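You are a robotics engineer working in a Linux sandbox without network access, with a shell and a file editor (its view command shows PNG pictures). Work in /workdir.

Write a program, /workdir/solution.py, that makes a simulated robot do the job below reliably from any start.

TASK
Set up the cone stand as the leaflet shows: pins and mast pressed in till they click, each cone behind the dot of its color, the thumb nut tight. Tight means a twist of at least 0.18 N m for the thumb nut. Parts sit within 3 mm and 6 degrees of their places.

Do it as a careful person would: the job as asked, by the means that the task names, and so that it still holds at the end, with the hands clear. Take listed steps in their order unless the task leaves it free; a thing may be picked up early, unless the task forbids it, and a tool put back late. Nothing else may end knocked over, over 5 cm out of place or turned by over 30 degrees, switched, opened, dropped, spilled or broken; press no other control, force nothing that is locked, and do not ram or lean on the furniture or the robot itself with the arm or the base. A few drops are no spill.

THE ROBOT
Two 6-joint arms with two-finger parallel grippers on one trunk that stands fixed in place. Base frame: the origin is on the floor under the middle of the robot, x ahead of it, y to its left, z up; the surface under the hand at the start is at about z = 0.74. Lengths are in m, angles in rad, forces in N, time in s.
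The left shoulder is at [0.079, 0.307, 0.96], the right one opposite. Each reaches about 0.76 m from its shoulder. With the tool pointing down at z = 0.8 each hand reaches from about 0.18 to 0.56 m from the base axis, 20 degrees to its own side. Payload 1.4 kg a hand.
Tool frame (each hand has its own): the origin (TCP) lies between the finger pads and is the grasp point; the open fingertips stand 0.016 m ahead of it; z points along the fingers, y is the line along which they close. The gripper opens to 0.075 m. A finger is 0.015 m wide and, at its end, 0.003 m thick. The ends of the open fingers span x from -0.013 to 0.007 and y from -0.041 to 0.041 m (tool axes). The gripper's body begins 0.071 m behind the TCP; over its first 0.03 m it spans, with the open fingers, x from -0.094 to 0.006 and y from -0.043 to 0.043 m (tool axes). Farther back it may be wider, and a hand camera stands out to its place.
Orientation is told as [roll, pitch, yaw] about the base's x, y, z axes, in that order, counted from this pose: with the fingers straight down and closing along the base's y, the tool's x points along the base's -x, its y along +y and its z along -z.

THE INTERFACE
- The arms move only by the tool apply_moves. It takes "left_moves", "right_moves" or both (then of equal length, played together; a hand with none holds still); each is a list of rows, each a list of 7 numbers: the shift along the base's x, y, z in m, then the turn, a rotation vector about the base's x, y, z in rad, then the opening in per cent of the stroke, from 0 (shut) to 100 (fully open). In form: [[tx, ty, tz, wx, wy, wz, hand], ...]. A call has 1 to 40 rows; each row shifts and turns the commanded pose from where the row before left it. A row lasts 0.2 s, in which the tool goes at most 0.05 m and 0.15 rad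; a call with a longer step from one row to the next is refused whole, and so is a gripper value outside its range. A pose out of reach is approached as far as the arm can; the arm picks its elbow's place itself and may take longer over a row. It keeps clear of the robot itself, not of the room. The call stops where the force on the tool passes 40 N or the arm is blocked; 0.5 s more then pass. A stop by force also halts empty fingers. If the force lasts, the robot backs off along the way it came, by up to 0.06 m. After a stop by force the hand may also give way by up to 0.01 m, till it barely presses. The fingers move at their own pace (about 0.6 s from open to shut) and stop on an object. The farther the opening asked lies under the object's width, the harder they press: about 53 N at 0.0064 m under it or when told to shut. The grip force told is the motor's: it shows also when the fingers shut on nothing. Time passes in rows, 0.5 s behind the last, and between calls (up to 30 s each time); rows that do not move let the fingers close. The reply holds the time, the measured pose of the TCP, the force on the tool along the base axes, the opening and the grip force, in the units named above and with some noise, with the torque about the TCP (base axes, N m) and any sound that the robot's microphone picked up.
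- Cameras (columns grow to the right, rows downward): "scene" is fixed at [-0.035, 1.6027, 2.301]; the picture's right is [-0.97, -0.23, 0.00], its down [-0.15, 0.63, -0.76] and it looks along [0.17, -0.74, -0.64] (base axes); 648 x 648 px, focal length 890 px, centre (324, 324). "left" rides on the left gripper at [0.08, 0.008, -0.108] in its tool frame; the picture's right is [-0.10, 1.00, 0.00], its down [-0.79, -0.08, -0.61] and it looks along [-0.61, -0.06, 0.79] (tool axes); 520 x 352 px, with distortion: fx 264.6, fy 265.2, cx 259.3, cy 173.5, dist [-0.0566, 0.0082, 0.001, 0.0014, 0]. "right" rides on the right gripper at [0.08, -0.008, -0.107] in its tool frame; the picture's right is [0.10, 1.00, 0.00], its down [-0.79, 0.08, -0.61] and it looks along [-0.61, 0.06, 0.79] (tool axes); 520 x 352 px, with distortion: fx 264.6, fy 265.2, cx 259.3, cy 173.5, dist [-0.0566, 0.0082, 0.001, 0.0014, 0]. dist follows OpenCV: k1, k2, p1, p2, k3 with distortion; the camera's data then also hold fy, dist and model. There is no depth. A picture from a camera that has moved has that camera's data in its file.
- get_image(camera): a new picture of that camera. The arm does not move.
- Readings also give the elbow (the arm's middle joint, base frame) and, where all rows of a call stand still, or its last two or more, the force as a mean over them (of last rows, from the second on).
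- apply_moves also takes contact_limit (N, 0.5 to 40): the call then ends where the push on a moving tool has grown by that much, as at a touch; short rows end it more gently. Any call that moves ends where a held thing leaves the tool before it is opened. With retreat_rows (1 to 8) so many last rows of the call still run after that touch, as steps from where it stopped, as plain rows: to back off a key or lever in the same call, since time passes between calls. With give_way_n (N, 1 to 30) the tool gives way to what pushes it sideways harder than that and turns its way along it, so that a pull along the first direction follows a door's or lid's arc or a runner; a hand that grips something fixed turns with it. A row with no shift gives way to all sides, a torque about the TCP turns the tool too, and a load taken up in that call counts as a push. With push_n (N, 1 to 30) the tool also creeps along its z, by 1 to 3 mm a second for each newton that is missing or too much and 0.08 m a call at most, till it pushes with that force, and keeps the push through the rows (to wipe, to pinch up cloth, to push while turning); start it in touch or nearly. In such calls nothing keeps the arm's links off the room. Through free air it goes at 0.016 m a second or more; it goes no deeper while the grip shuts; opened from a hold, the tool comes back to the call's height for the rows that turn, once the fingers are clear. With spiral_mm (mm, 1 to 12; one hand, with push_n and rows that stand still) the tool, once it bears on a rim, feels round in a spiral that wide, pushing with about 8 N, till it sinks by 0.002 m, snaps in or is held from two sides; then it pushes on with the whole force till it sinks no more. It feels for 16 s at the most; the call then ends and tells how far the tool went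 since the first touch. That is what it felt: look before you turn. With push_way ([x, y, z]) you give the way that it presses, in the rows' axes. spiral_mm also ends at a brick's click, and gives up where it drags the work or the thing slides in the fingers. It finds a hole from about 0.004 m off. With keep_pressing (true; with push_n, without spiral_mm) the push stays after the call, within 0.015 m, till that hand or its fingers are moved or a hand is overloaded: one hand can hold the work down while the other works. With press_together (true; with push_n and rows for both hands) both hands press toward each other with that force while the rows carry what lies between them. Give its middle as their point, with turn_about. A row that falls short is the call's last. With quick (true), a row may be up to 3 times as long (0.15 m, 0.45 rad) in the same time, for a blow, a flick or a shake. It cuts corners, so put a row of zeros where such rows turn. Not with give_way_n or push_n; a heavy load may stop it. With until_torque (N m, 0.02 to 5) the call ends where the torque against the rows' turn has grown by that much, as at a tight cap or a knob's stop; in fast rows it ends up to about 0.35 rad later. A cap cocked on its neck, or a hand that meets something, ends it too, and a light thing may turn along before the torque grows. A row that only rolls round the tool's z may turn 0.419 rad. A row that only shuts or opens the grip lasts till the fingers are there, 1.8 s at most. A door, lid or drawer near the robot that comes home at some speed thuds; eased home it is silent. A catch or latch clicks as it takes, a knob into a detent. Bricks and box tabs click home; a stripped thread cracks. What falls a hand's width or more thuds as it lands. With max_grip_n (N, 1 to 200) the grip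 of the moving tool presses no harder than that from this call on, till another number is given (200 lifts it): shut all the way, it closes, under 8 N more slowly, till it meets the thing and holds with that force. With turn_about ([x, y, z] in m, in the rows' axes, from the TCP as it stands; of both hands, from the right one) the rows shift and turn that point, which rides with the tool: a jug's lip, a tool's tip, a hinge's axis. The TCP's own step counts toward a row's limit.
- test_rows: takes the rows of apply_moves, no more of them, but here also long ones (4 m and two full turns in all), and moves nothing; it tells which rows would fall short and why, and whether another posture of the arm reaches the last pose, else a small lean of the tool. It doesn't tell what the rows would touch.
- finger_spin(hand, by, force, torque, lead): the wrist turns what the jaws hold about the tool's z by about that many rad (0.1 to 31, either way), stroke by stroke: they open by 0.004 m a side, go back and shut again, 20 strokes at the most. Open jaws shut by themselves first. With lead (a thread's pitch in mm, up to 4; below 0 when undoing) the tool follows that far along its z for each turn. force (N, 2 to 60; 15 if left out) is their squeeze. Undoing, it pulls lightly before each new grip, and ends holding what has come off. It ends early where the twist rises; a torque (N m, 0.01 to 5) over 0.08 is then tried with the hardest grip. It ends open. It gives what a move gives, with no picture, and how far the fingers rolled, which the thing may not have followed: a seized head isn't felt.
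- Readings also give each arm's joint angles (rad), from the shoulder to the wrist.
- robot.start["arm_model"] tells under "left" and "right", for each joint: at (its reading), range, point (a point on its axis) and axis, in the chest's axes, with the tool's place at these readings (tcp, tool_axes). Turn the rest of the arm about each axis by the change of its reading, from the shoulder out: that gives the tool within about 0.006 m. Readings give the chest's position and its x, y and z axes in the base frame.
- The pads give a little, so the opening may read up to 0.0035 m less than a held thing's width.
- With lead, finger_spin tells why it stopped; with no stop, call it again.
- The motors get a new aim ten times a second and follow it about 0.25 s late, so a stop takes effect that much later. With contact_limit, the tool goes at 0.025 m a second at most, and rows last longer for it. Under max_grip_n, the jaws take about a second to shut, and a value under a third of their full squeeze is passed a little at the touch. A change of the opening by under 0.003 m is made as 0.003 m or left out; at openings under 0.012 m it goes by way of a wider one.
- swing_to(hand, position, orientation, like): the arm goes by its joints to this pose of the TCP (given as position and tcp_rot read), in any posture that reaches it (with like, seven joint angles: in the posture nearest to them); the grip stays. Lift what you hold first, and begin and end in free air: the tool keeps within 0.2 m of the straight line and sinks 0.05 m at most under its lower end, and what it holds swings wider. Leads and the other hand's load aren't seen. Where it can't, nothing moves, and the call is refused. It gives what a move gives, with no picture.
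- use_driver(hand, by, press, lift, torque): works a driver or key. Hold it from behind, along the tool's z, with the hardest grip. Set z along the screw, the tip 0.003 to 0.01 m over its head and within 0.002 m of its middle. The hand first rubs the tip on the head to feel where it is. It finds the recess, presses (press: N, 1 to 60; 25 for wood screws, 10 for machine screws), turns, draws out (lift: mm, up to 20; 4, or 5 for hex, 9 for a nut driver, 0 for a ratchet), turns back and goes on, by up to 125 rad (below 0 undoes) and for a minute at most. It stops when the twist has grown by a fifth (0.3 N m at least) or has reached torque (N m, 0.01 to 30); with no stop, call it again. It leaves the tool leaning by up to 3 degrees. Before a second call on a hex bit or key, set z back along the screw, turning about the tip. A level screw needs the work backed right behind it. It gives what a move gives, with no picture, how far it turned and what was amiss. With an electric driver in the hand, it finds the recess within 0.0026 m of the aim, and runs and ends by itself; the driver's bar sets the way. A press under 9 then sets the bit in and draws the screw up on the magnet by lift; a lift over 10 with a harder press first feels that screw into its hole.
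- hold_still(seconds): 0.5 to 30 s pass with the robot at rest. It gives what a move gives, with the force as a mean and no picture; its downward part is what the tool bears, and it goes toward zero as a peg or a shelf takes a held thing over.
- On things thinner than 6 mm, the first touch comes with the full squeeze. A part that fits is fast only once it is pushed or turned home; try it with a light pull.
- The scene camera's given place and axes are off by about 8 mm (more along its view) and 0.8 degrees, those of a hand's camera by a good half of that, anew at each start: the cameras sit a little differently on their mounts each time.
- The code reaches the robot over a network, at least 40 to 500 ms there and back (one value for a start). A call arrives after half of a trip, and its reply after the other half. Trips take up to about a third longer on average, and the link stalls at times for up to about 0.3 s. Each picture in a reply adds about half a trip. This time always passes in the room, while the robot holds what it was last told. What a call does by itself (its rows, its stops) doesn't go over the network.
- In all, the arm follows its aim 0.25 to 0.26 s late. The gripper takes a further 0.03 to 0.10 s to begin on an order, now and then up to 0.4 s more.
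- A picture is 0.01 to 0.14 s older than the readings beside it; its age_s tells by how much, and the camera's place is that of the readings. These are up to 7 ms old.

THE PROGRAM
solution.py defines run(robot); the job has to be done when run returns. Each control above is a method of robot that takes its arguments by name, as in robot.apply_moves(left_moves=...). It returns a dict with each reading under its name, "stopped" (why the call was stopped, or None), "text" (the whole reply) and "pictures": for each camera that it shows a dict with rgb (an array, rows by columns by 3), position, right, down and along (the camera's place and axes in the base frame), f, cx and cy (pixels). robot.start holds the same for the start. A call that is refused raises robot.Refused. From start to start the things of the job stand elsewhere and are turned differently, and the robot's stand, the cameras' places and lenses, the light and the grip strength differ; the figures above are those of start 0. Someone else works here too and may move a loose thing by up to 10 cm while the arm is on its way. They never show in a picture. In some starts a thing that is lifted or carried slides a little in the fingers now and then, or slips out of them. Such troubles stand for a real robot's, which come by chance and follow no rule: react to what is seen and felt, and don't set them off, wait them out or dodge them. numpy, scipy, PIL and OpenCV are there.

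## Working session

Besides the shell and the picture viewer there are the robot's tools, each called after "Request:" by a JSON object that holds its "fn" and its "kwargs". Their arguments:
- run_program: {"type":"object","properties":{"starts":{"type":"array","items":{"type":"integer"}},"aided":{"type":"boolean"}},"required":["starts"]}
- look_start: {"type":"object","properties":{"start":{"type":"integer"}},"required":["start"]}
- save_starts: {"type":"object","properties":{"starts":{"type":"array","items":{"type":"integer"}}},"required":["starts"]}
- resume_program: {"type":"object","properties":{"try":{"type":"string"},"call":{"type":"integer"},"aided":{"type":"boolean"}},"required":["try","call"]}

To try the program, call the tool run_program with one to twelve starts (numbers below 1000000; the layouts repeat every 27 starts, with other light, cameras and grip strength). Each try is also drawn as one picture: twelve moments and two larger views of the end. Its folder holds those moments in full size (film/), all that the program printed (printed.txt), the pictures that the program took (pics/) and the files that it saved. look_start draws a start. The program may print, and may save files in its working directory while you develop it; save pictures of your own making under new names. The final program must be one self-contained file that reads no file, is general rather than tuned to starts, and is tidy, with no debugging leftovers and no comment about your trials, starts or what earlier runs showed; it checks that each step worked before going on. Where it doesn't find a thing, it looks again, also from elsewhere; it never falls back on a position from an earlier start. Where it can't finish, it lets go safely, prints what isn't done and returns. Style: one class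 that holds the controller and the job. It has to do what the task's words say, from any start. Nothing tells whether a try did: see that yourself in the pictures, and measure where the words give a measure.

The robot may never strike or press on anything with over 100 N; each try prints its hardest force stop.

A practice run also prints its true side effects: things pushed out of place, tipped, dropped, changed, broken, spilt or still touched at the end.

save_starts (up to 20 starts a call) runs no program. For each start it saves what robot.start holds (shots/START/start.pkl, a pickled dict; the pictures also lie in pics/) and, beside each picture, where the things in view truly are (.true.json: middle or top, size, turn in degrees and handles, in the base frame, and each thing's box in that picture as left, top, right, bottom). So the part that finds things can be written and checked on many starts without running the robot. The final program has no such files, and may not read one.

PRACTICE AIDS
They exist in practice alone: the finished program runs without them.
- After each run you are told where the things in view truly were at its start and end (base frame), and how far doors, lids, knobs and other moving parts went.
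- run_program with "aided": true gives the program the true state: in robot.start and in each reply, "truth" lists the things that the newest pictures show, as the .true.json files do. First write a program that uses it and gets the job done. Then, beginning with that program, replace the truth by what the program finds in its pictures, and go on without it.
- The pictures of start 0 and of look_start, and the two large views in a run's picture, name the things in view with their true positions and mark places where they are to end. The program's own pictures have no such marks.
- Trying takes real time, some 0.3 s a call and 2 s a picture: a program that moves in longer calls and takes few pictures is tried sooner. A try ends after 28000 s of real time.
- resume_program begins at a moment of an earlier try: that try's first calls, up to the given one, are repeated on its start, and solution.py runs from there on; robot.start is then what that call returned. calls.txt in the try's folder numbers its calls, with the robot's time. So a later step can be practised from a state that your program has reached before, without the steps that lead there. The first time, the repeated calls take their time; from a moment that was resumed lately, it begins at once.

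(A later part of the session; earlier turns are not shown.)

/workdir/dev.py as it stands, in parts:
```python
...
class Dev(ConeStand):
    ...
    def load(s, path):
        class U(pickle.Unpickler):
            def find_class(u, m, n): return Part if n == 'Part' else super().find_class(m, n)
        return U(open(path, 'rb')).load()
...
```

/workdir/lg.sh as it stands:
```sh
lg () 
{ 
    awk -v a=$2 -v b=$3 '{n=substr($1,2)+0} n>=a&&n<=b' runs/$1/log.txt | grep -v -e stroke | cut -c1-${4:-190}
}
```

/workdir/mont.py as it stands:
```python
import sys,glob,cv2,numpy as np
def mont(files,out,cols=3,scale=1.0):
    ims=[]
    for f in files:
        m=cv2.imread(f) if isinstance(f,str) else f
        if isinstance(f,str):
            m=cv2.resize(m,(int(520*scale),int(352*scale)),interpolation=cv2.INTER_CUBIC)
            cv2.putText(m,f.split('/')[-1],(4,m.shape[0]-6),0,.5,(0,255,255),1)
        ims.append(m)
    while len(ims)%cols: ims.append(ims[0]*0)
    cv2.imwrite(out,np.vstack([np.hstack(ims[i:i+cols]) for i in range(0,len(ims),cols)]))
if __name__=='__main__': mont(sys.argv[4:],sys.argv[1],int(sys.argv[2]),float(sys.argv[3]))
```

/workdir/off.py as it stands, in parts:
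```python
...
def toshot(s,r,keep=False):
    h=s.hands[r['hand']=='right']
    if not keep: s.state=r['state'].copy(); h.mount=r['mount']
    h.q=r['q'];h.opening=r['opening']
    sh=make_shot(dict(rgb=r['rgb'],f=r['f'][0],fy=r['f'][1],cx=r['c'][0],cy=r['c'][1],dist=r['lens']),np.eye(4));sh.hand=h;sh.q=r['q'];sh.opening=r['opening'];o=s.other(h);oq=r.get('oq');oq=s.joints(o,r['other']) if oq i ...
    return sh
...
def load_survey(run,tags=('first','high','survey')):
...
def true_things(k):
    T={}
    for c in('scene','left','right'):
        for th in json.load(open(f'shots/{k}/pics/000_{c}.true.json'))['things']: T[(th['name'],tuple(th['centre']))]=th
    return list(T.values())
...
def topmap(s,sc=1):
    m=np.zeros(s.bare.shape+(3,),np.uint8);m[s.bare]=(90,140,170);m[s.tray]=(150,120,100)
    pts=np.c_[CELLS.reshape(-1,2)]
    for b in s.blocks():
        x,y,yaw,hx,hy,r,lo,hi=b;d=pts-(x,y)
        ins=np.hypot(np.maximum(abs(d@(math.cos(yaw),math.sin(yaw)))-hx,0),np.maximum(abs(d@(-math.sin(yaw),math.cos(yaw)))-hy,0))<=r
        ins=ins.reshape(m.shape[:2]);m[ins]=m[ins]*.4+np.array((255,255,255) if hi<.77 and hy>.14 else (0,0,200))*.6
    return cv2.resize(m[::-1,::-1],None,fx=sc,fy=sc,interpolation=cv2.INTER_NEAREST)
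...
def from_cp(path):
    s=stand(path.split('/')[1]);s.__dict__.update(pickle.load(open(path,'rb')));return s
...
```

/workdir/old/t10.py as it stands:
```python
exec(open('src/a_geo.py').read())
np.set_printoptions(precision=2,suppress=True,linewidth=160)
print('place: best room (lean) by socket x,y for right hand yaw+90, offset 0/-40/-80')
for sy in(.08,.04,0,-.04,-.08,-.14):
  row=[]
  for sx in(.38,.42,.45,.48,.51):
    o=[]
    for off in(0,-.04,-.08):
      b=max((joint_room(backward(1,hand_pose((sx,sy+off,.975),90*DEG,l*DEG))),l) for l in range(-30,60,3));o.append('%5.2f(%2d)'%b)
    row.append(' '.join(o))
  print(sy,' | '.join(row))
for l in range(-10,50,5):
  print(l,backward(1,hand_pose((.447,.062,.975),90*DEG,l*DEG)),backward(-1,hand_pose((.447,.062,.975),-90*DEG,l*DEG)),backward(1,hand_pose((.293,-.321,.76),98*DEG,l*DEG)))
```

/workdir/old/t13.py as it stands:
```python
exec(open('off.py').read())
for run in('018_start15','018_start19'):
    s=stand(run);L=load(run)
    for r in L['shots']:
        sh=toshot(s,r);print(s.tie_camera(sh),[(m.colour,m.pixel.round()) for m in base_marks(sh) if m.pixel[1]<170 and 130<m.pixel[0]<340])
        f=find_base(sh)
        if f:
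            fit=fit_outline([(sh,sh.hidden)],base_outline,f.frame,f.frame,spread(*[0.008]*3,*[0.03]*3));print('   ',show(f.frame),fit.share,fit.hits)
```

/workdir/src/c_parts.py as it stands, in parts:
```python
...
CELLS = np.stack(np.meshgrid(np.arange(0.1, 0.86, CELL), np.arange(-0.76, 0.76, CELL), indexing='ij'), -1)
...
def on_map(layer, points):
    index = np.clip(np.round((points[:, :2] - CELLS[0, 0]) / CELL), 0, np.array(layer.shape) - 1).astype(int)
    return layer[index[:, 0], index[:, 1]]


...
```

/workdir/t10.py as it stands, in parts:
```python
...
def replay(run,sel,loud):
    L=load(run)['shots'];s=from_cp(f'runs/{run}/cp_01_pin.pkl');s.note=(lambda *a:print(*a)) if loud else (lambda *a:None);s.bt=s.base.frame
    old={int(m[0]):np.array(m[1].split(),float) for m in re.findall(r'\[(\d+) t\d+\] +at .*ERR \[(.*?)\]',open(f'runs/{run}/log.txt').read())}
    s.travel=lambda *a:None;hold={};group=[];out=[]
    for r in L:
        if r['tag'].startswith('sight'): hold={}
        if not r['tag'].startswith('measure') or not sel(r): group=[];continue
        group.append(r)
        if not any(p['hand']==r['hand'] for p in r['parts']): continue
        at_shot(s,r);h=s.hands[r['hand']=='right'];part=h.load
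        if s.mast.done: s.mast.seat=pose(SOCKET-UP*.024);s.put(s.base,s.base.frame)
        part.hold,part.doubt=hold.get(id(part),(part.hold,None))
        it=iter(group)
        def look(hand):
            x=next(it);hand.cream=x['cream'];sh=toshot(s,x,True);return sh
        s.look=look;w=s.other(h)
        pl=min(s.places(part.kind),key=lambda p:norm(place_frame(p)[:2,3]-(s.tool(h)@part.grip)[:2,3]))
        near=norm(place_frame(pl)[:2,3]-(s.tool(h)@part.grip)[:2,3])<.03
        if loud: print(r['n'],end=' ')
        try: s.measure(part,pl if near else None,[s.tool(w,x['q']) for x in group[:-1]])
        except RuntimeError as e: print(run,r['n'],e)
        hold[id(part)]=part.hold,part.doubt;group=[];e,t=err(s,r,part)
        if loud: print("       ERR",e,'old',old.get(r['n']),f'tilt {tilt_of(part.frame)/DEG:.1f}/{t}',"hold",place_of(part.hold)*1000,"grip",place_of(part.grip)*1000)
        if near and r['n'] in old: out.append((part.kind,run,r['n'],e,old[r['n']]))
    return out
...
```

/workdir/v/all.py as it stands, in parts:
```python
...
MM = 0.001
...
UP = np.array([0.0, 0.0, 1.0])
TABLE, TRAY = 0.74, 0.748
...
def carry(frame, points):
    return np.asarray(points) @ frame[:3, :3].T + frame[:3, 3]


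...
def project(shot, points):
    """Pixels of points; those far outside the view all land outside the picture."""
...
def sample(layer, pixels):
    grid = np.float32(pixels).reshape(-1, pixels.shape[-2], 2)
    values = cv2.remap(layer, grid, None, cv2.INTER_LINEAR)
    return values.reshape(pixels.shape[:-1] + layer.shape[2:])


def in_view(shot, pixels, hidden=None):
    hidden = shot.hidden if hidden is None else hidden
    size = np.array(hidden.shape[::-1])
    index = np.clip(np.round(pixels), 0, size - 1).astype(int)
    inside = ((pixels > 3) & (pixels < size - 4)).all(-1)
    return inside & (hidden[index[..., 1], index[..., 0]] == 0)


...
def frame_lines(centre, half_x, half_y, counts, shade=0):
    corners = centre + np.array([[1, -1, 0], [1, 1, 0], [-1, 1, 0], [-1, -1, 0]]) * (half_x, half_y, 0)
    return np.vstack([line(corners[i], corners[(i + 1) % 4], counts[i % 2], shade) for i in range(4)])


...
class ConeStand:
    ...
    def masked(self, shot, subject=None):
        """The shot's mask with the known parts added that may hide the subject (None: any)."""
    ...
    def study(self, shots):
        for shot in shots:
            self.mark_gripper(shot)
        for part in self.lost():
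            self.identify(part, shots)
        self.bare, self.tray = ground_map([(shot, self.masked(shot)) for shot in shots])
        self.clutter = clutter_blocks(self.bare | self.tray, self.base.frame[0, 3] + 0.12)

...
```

```bash
cd /workdir; (time python3 t10.py "024_start0 024_start12 024_start16 024_start7" "'bar' not in r['tag']" CORR=0.0 ) > v/o1.txt 2>&1 & (time python3 t10.py "024_start10 024_start2 024_start13 024_start1" "'bar' not in r['tag'] and 'nut' not in r['tag']" CORR=0.0 ) > v/o2.txt 2>&1; wait; cat v/o1.txt v/o2.txt
```

```text
pin 82 new rms [0.7 0.4 0.6] mean [-0.3  0.2  0.3] p90xy 1.2 | old rms [0.8 0.4 0.5] mean [-0.3 -0.   0.1] p90xy 1.5
holder 57 new rms [0.6 0.5 0.7] mean [ 0.2 -0.1 -0.6] p90xy 1.2 | old rms [0.7 0.7 1. ] mean [ 0.2 -0.1 -0.8] p90xy 1.5
cone 39 new rms [0.6 0.8 1.1] mean [ 0.2  0.4 -0.8] p90xy 1.6 | old rms [0.8 1.3 1.4] mean [-0.1  0.6 -0.8] p90xy 2.2
mast 76 new rms [0.7 0.6 1. ] mean [0.3 0.1 0.7] p90xy 1.4 | old rms [1.1 1.9 6.3] mean [ 0.6  1.4 -5. ] p90xy 3.2

real	3m10.076s
user	3m0.839s
sys	0m7.164s
024_start10 1027 the stand does not show where it was
pin 76 new rms [0.6 0.7 0.7] mean [-0.2  0.5  0. ] p90xy 1.3 | old rms [0.6 0.6 0.7] mean [-0.   0.2 -0.1] p90xy 1.1
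holder 42 new rms [0.6 0.4 0.7] mean [ 0.   0.  -0.6] p90xy 1.0 | old rms [0.8 0.4 0.6] mean [ 0.1  0.  -0.4] p90xy 1.3
cone 34 new rms [0.8 0.6 1.1] mean [ 0.1  0.1 -0.8] p90xy 1.7 | old rms [0.9 1.5 1.5] mean [-0.2 -0.3 -0.7] p90xy 2.6
mast 21 new rms [0.5 0.7 1.5] mean [ 0.4 -0.6  1.3] p90xy 1.1 | old rms [0.7 1.6 1.6] mean [ 0.3 -0.8 -0.3] p90xy 2.6
bar 29 new rms [4.9 5.1 2.6] mean [ 4.5  4.2 -2.1] p90xy 10.2 | old rms [4.2 1.6 2.3] mean [ 3.7 -0.8 -1.5] p90xy 5.9

real	3m22.968s
user	3m10.504s
sys	0m11.037s
```

```bash
cd /workdir; . lg.sh; lg 024_start10 640 650 | head -8; python3 t13.py 024_start10 "629<r['n']<672" "list(range(650,664))" 1.7 0 -25 2
```

```text
[640 t1117]   shut 22.0
[642 t1119] measure bar [0] [0.86] grip [ 0.2 -0.   0.9  0.2 -1.5 -0.3]
[642 t1119] DELIVER bar mast [454.4   4.8 923. ] yaw 1.0 tilt 0.0
[643 t1124]   lookouts [array([-13.6, 244.3, 114.1]), array([-258.8,  130.8,  135.2])]
[648 t1133]   fit measure mast 0.94 d [ 4.5  0.2 -0.4] z 760.6 tilt 0.4
[648 t1133]    wide [0.8, 0.85] [0.81, 0.85] [-0.  -0.   0.   0.   0.1 -0. ]
[648 t1133] measure bar [1, 0, 0] [0.8, 0.85] grip [ 1.9 -0.5  1.6 -0.6  0.1  0.2]
[648 t1133]     at [-3.6 -3.2 64.9] ERR [ 4.4  0.2 -0.4] tilt 1.0/1
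```

View /workdir/v/a.png

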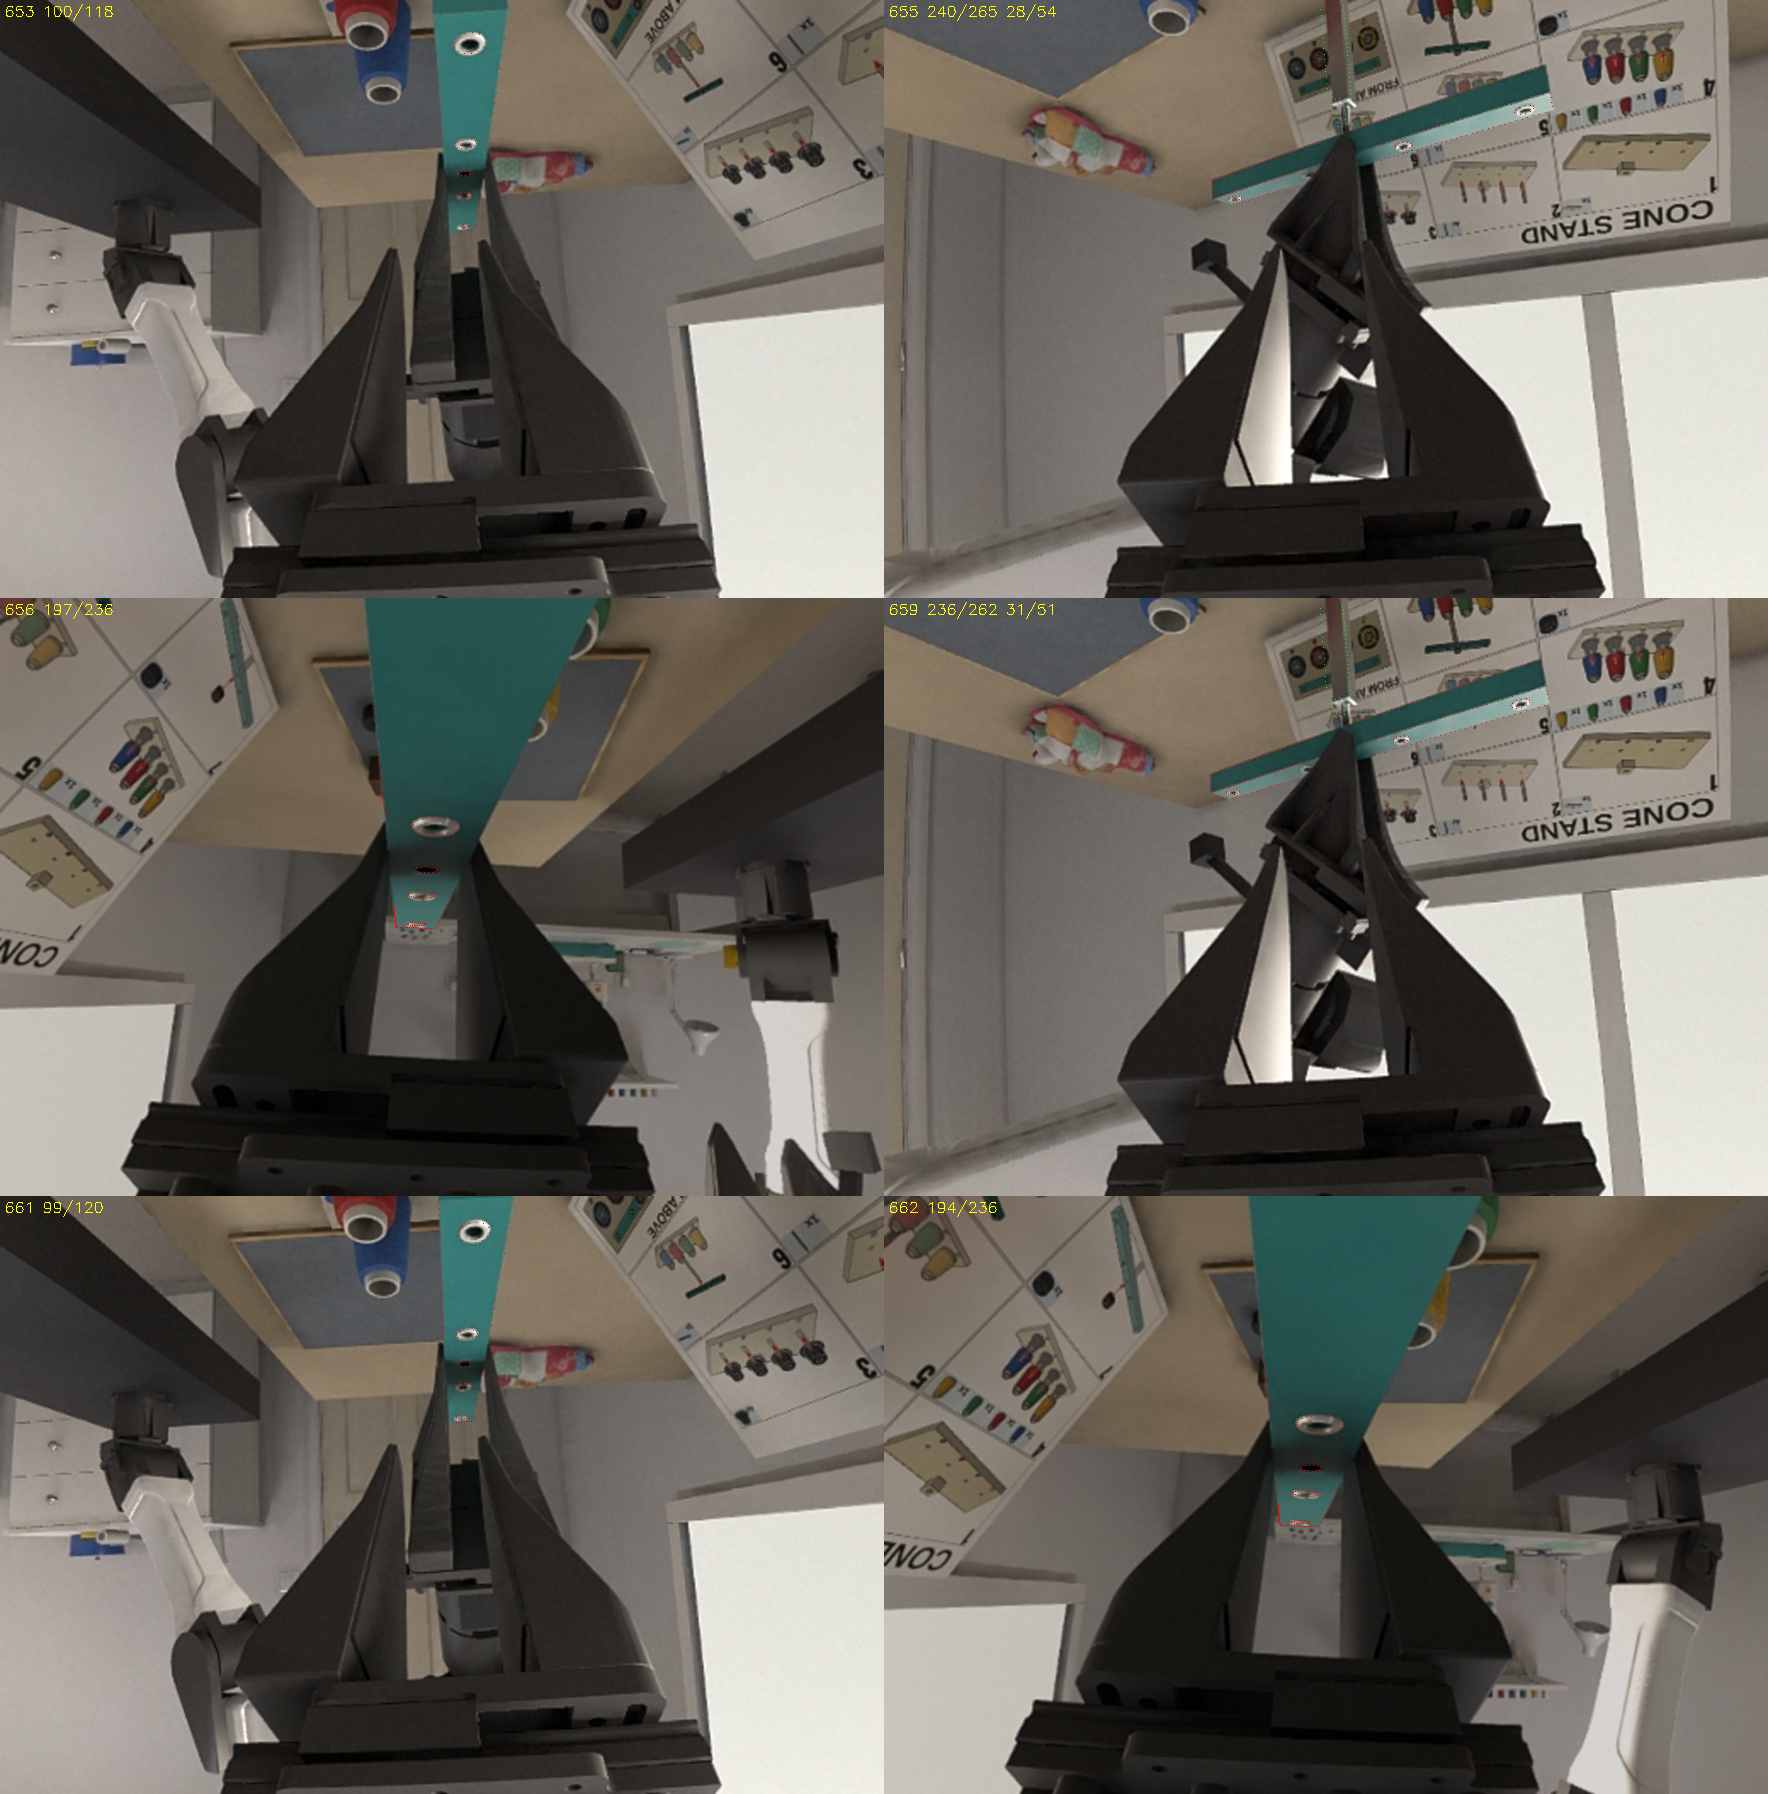

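```bash
cd /workdir; cat > t14.py <<'E'
from off import *
ims=[]
for k in eval(sys.argv[1]):
    run=f'024_start{k}';s=from_cp(f'runs/{run}/cp_01_pin.pkl');L=load(run)['shots'];shots=[]
    for r in L:
        if 'survey' in r['tag'] and r['n']<56: shots.append(toshot(s,r,True))
    s.study(shots)
    points = np.dstack([CELLS, np.full(CELLS.shape[:2], TABLE + 2 * MM)]);lay=[]
    for sh in shots:
        px=project(sh,points);c=(sample(sh.smooth,px)+1)/sh.hand.cream;lay.append(np.ma.array(c,mask=np.repeat(~in_view(sh,px,s.masked(sh))[...,None],3,2)))
    m=np.ma.median(np.ma.stack(lay),0).filled(0);m=np.uint8(np.clip(m[::-1,::-1,::-1]*200,0,255))
    m=np.hstack([m,topmap(s)]);m=cv2.resize(m,None,fx=1.2,fy=1.2);cv2.putText(m,str(k),(4,16),0,.6,(0,0,255),2);ims.append(m)
mont(ims,'v/a.png',2)
E
python3 t14.py "[14,12,2,0,13,10,16,1]"; grep -h -o '"name": "[^"]*"[^}]*"size": [^]]*]' shots/{0,5,14}/pics/000_scene.true.json | head -0; python3 - <<'E'
from off import *
for k in (0,5,14,22):
    print(k,[(t['name'],t.get('centre'),t['size'],t['yaw']) for t in true_things(k) if not any(w in t['name'] for w in ('pin','holder','thread cone','mast','nut',' bar'))])
E
grep -h "placed" runs/024_start{0,2,10,12,16}/log.txt | head -0; for s in 0 2 10 12 16; do grep -A1 "confirm cone" runs/024_start$s/log.txt | grep placed | cut -d' ' -f5-; done | tr '\n' ' '
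```

```text
0 [('cone stand base', [0.456, -0.08, 0.762], [0.292, 0.132, 0.045], -90.0)]
5 [('cone stand base', [0.417, -0.026, 0.762], [0.292, 0.132, 0.045], -93.0)]
14 [('cone stand base', [0.557, -0.089, 0.762], [0.292, 0.132, 0.045], -87.0)]
22 [('cone stand base', [0.392, -0.076, 0.762], [0.292, 0.132, 0.045], -89.0)]
placed ERR [-1.   1.   0.5] tilt 0.0/0 placed ERR [-1.   1.   0.5] tilt 0.0/0 placed ERR [-1.   1.   0.5] tilt 0.0/0 placed ERR [-1.2 -0.3  0.5] tilt 0.0/0 placed ERR [-1.7 -0.9  0.5] tilt 0.0/0 placed ERR [-2.1  0.5  0.5] tilt 0.0/0 placed ERR [-0.6  0.9  0.5] tilt 0.0/0 placed ERR [0.1 0.7 0.5] tilt 0.0/0 placed ERR [-0.6  0.7  0.5] tilt 0.0/0 placed ERR [-1.4  0.7  0.5] tilt 0.0/0 placed ERR [-2.1  1.7  0.5] tilt 0.0/0 placed ERR [-1.5 -0.4  0.5] tilt 0.0/0 placed ERR [-2.5 -0.2  0.5] tilt 0.0/0 placed ERR [-0.4 -0.   0.5] tilt 0.0/0 placed ERR [0.6 1.1 0.5] tilt 0.0/0 placed ERR [0.  2.  0.5] tilt 0.0/0 placed ERR [-1.  -1.   0.5] tilt 0.0/0 placed ERR [-1.   1.   0.5] tilt 0.0/0 placed ERR [1.  1.  0.5] tilt 0.0/0 
```

View /workdir/v/a.png

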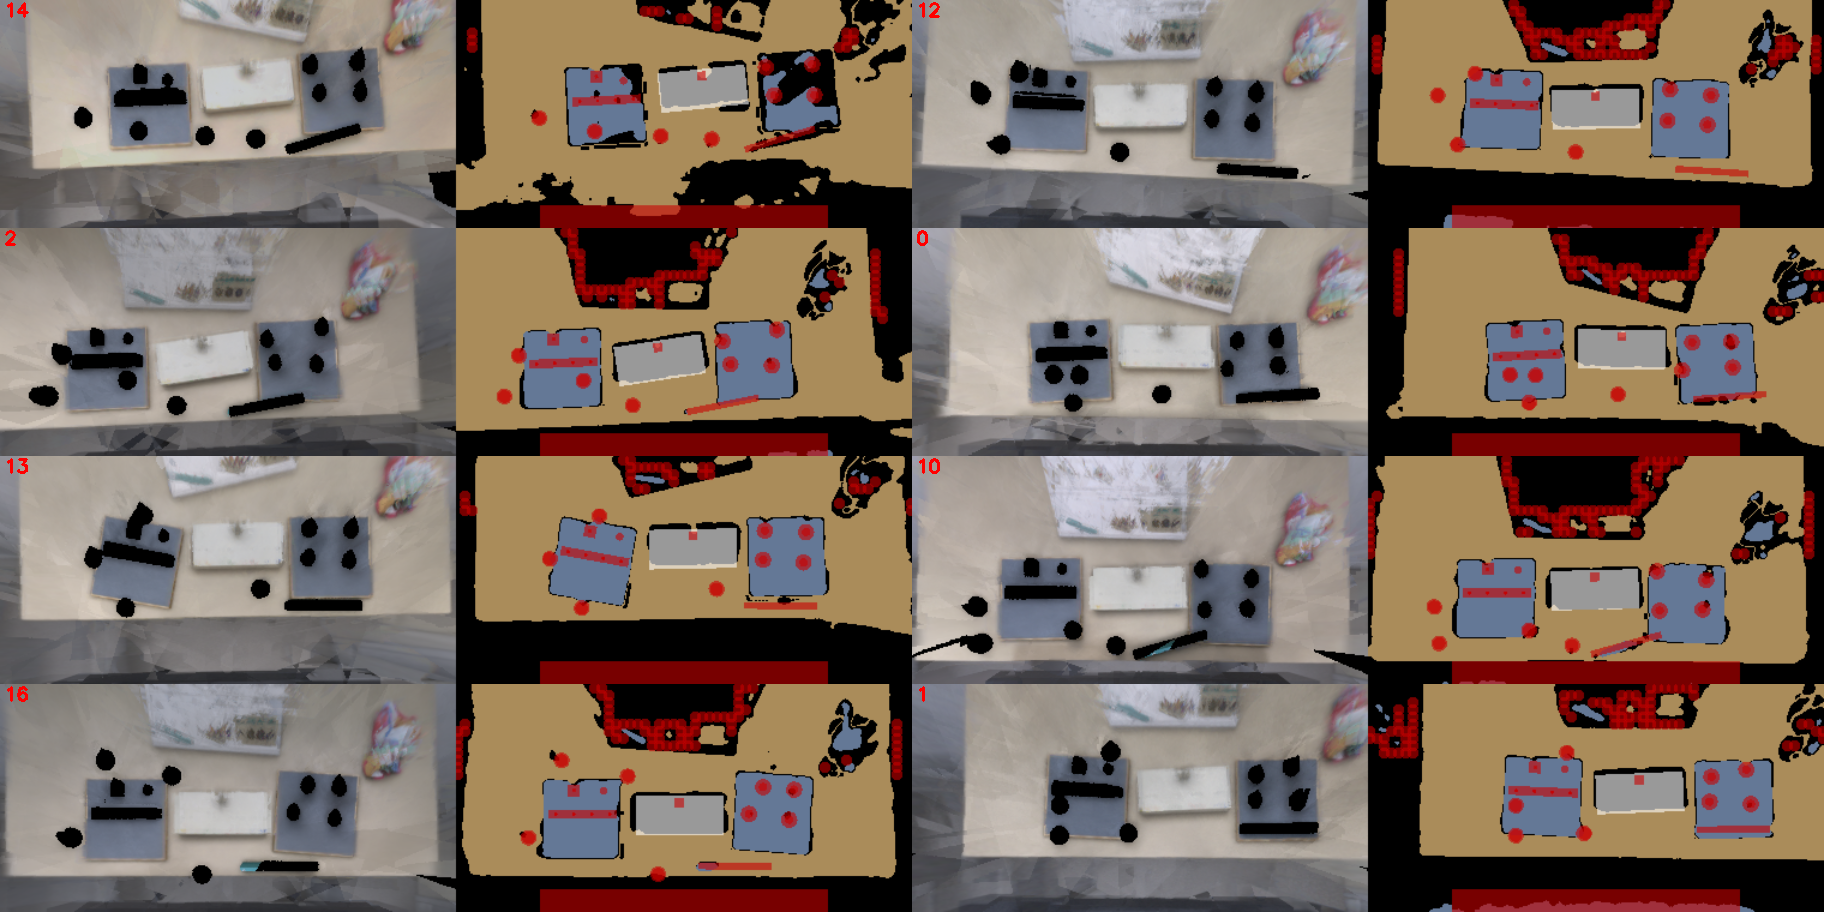

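```bash
cd /workdir; cat > t15.py <<'E'
from off import *
M={}
def mosaic(s,shots):
    points = np.dstack([CELLS, np.full(CELLS.shape[:2], TABLE + 4 * MM)]);lay=[]
    for sh in shots:
        px=project(sh,points);c=(sample(sh.smooth,px)+1)/sh.hand.cream;lay.append(np.ma.array(c,mask=np.repeat(~in_view(sh,px,s.masked(sh))[...,None],3,2)))
    return np.ma.median(np.ma.stack(lay),0).filled(np.nan)
for run in sorted(os.listdir('runs')):
    try:
        if run[:3]=='024':
            s=from_cp(f'runs/{run}/cp_01_pin.pkl');shots=[toshot(s,r,True) for r in load(run)['shots'] if 'survey' in r['tag'] and r['n']<56]
        elif run[:3] in('017','018'):
            s,shots,P=load_survey(run);s.study(shots)
        else: continue
        M[run]=(mosaic(s,shots),s.base.frame,s.rack.frame);print(run,len(shots),end='; ')
    except Exception as e: print(run,'ERR',repr(e)[:50],end='; ')
pickle.dump(M,open('v/mosaics.pkl','wb'))
E
python3 t15.py 2>&1 | tail -3; ls v/*.pkl | tr '\n' ' '
```

```text
017_start0 24; 017_start1 27; 018_start10 24; 018_start13 25; 018_start15 ERR IndexError('list index out of range'); 018_start19 ERR IndexError('list index out of range'); 018_start2 24; 018_start21 24; 018_start23 24; 018_start26 24; 018_start3 24; 018_start5 24; 018_start6 24; 018_start9 24; 024_start0 25; 024_start1 25; 024_start10 25; 024_start12 25; 024_start13 25; 024_start14 25; 024_start16 25; 024_start2 25; 024_start7 25; 024_start8 25; v/cal8.pkl v/mosaics.pkl v/sv_start0.pkl v/sv_start1.pkl v/sv_start10.pkl v/sv_start13.pkl v/sv_start2.pkl v/sv_start21.pkl v/sv_start23.pkl v/sv_start26.pkl v/sv_start3.pkl v/sv_start5.pkl v/sv_start6.pkl v/sv_start9.pkl 
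```

```bash
cd /workdir; cat > t16.py <<'E'
from off import *
np.set_printoptions(precision=2)
M=pickle.load(open('v/mosaics.pkl','rb'));ims=[]
for run,(m,b,r) in M.items():
    f=np.dstack([np.log(m[...,1]),np.log(m[...,0]/m[...,2])])
    def at(fr,xs,ys):
        p=carry(fr,[(x,y,0) for x in xs for y in ys]);v=on_map(f,p);return np.nanmedian(v,0)
    ring=carry(b,frame_lines(0*UP,.095,.16,(20,10))[:,:3]);tab=np.nanmedian(on_map(f,ring),0)
    print(run[:3],run[9:].rjust(2),'table',tab,'all',np.nanmedian(f[:110,90:290].reshape(-1,2),0),'trayL',at(r,np.linspace(-.12,-.04,5),np.linspace(-.08,.08,5))-tab,'trayR',at(b,np.linspace(-.1,.05,7),np.linspace(-.38,-.24,7))-tab,'floor',at(np.eye(4),[.14,.15,.16],np.linspace(-.3,.3,9))-tab,'base',at(b,[-.02,0,.02],np.linspace(-.1,.1,9))-tab,'leaf',at(b,[.26,.3],np.linspace(-.05,.05,5))-tab)
    g=np.stack(np.meshgrid(np.arange(.2,-.22,-.002),np.arange(.2,-.2,-.002),indexing='ij'),-1).reshape(-1,2)
    ims.append(np.uint8(np.clip(np.nan_to_num(on_map(m,carry(r,np.c_[g,np.zeros(len(g))]))).reshape(210,200,3)[...,::-1]*220,0,255)))
    cv2.rectangle(ims[-1],(100-65,100-55),(100+65,100+75),(0,0,255),1)
mont(ims,'v/a.png',8)
E
python3 t16.py 2>/dev/null
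```

```text
(no output)
```

View /workdir/v/a.png

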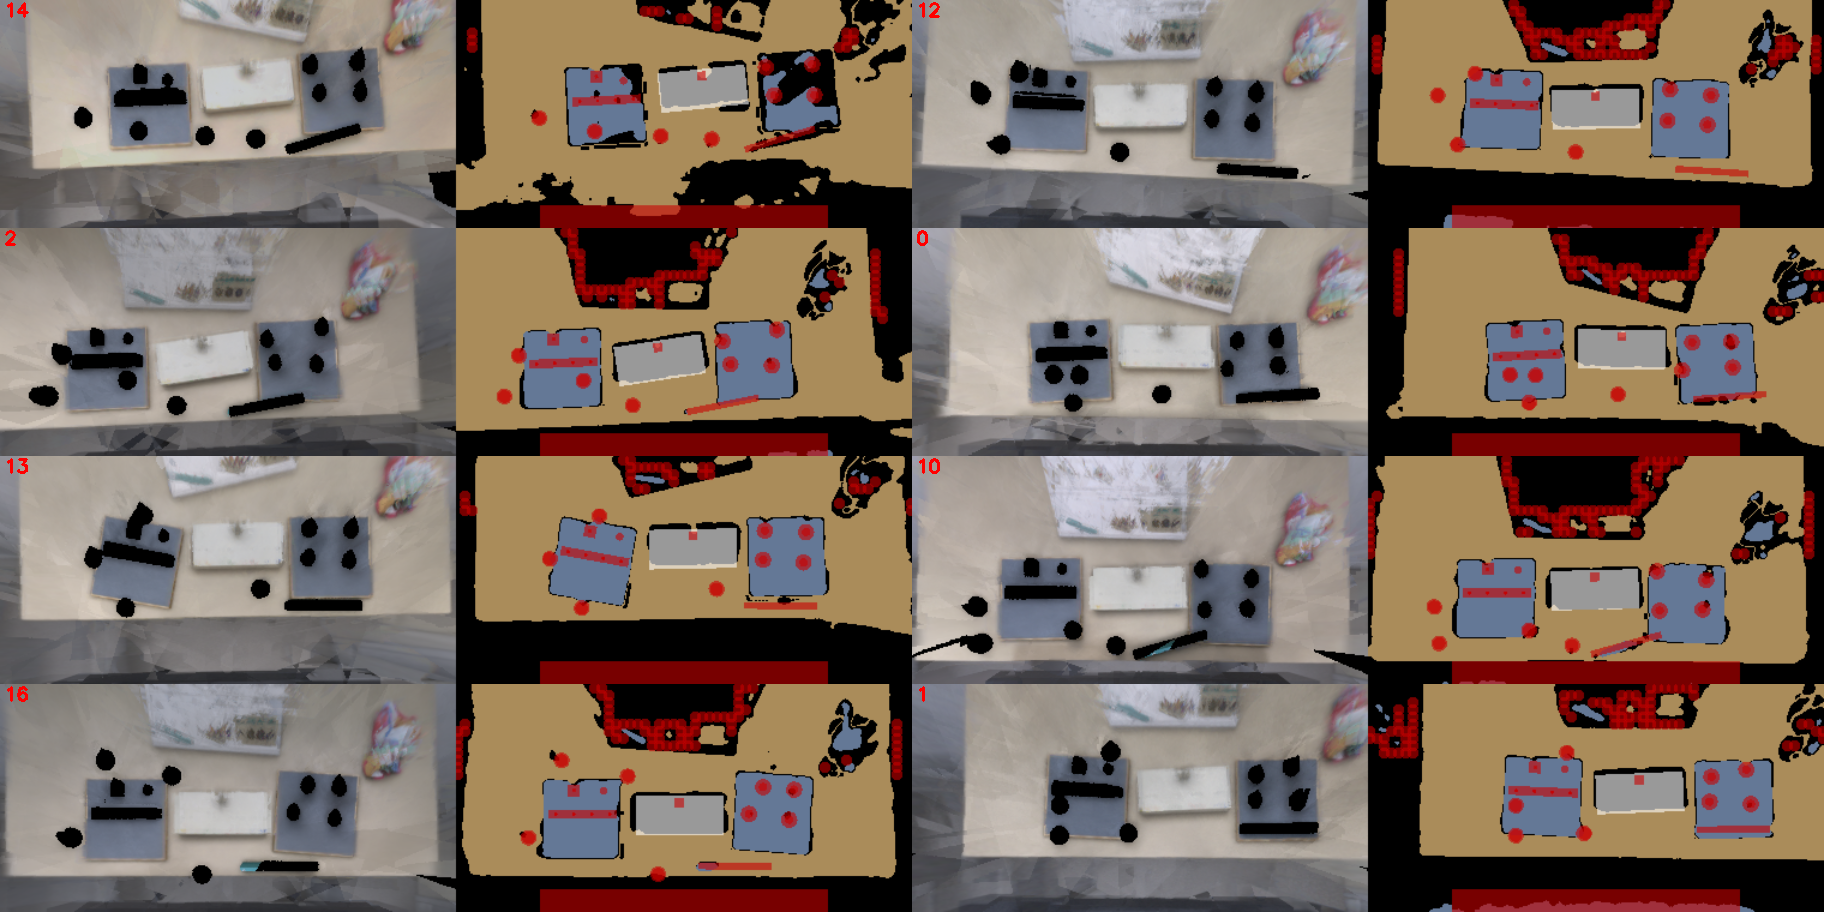

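```bash
cd /workdir; sed -i 's/np.array(layer.shape) - 1).astype(int)/np.array(layer.shape[:2]) - 1).astype(int)/' src/c_parts.py; python3 -W ignore t16.py
```

```text
017  0 table [-0.2   0.11] all [-0.43  0.01] trayL [-0.4  -0.34] trayR [-0.47 -0.33] floor [-0.48 -0.11] base [ 0.2  -0.12] leaf [ 0.19 -0.15]Traceback (most recent call last):
  File "/workdir/t16.py", line 11, in <module>
    ims.append(np.uint8(np.clip(np.nan_to_num(on_map(m,carry(r,np.c_[g,np.zeros(len(g))]))).reshape(210,200,3)[...,::-1]*220,0,255)))
                                ~~~~~~~~~~~~~~~~~~~~~~~~~~~~~~~~~~~~~~~~~~~~~~~~~~~~~~~~~~~~~~~~~~~^^^^^^^^^^^
ValueError: cannot reshape array of size 126600 into shape (210,200,3)
```

```bash
cd /workdir; sed -i 's/np.arange(.2,-.22,-.002)/.2-.002*np.arange(210)/' t16.py; python3 -W ignore t16.py
```

```text
017  0 table [-0.2   0.11] all [-0.43  0.01] trayL [-0.4  -0.34] trayR [-0.47 -0.33] floor [-0.48 -0.11] base [ 0.2  -0.12] leaf [ 0.19 -0.15]
017  1 table [-0.23  0.1 ] all [-0.55 -0.04] trayL [-0.4  -0.36] trayR [-0.56 -0.36] floor [-0.71 -0.17] base [ 0.23 -0.11] leaf [-0.08 -0.14]
018 10 table [-0.2  0.1] all [-0.51 -0.  ] trayL [-0.33 -0.36] trayR [-0.54 -0.35] floor [-0.38 -0.16] base [ 0.19 -0.11] leaf [ 0.13 -0.15]
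018 13 table [-0.21  0.11] all [-0.54  0.02] trayL [-0.32 -0.34] trayR [-0.49 -0.33] floor [-0.41 -0.1 ] base [ 0.22 -0.12] leaf [-0.15 -0.08]
018  2 table [-0.21  0.12] all [-0.61  0.01] trayL [-0.31 -0.33] trayR [-0.49 -0.32] floor [-0.81 -0.12] base [ 0.22 -0.11] leaf [-0.06 -0.13]
018 21 table [-0.2  0.1] all [-0.49 -0.04] trayL [-0.34 -0.34] trayR [-0.56 -0.33] floor [-0.66 -0.16] base [ 0.21 -0.1 ] leaf [ 0.18 -0.17]
018 23 table [-0.19  0.11] all [-0.46 -0.01] trayL [-0.34 -0.34] trayR [-0.47 -0.34] floor [-0.67 -0.15] base [ 0.18 -0.12] leaf [ 0.13 -0.17]
018 26 table [-0.16  0.1 ] all [-0.47 -0.01] trayL [-0.41 -0.36] trayR [-0.45 -0.34] floor [-0.34 -0.12] base [ 0.17 -0.11] leaf [ 0.11 -0.16]
018  3 table [-0.2  0.1] all [-0.52 -0.  ] trayL [-0.44 -0.34] trayR [-0.4  -0.32] floor [-1.07 -0.17] base [ 0.21 -0.1 ] leaf [-0.15 -0.16]
018  5 table [-0.2  0.1] all [-0.45  0.  ] trayL [-0.38 -0.32] trayR [-0.4  -0.31] floor [-0.44 -0.13] base [ 0.2  -0.09] leaf [ 0.08 -0.16]
018  6 table [-0.2  0.1] all [-0.57  0.  ] trayL [-0.39 -0.36] trayR [-0.55 -0.35] floor [-0.77 -0.15] base [ 0.21 -0.1 ] leaf [ 0.19 -0.15]
018  9 table [-0.21  0.11] all [-0.57 -0.  ] trayL [-0.33 -0.33] trayR [-0.46 -0.31] floor [-0.6  -0.11] base [ 0.21 -0.11] leaf [-0.12 -0.13]
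024  0 table [-0.17  0.12] all [-0.43  0.01] trayL [-0.42 -0.34] trayR [-0.5  -0.33] floor [-0.46 -0.11] base [ 0.18 -0.12] leaf [ 0.2  -0.15]
024  1 table [-0.24  0.11] all [-0.53 -0.04] trayL [-0.38 -0.37] trayR [-0.58 -0.35] floor [-0.64 -0.17] base [ 0.22 -0.11] leaf [-0.02 -0.11]
024 10 table [-0.19  0.11] all [-0.51 -0.  ] trayL [-0.32 -0.36] trayR [-0.54 -0.35] floor [-0.67 -0.16] base [ 0.19 -0.11] leaf [ 0.14 -0.15]
024 12 table [-0.21  0.11] all [-0.54 -0.04] trayL [-0.32 -0.36] trayR [-0.47 -0.34] floor [-0.65 -0.17] base [ 0.22 -0.11] leaf [ 0.12 -0.18]
024 13 table [-0.21  0.12] all [-0.55  0.02] trayL [-0.31 -0.33] trayR [-0.53 -0.33] floor [-0.49 -0.1 ] base [ 0.2  -0.12] leaf [-0.08 -0.07]
024 14 table [-0.18  0.15] all [-0.52  0.07] trayL [-0.3  -0.35] trayR [-0.51 -0.27] floor [-0.53 -0.12] base [ 0.19 -0.15] leaf [ 0.   -0.13]
024 16 table [-0.21  0.1 ] all [-0.59 -0.03] trayL [-0.32 -0.32] trayR [-0.48 -0.31] floor [-0.48 -0.13] base [ 0.21 -0.09] leaf [-0.24 -0.08]
024  2 table [-0.22  0.11] all [-0.6  0. ] trayL [-0.31 -0.32] trayR [-0.49 -0.31] floor [-0.84 -0.11] base [ 0.21 -0.11] leaf [-0.06 -0.14]
024  7 table [-0.19  0.12] all [-0.47  0.01] trayL [-0.36 -0.34] trayR [-0.45 -0.33] floor [-0.48 -0.12] base [ 0.18 -0.12] leaf [ 0.2  -0.16]
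024  8 table [-0.08  0.11] all [-0.49  0.  ] trayL [-0.52 -0.35] trayR [-0.53 -0.26] floor [-0.58 -0.11] base [-0.08  0.01] leaf [-0.03 -0.14]
```

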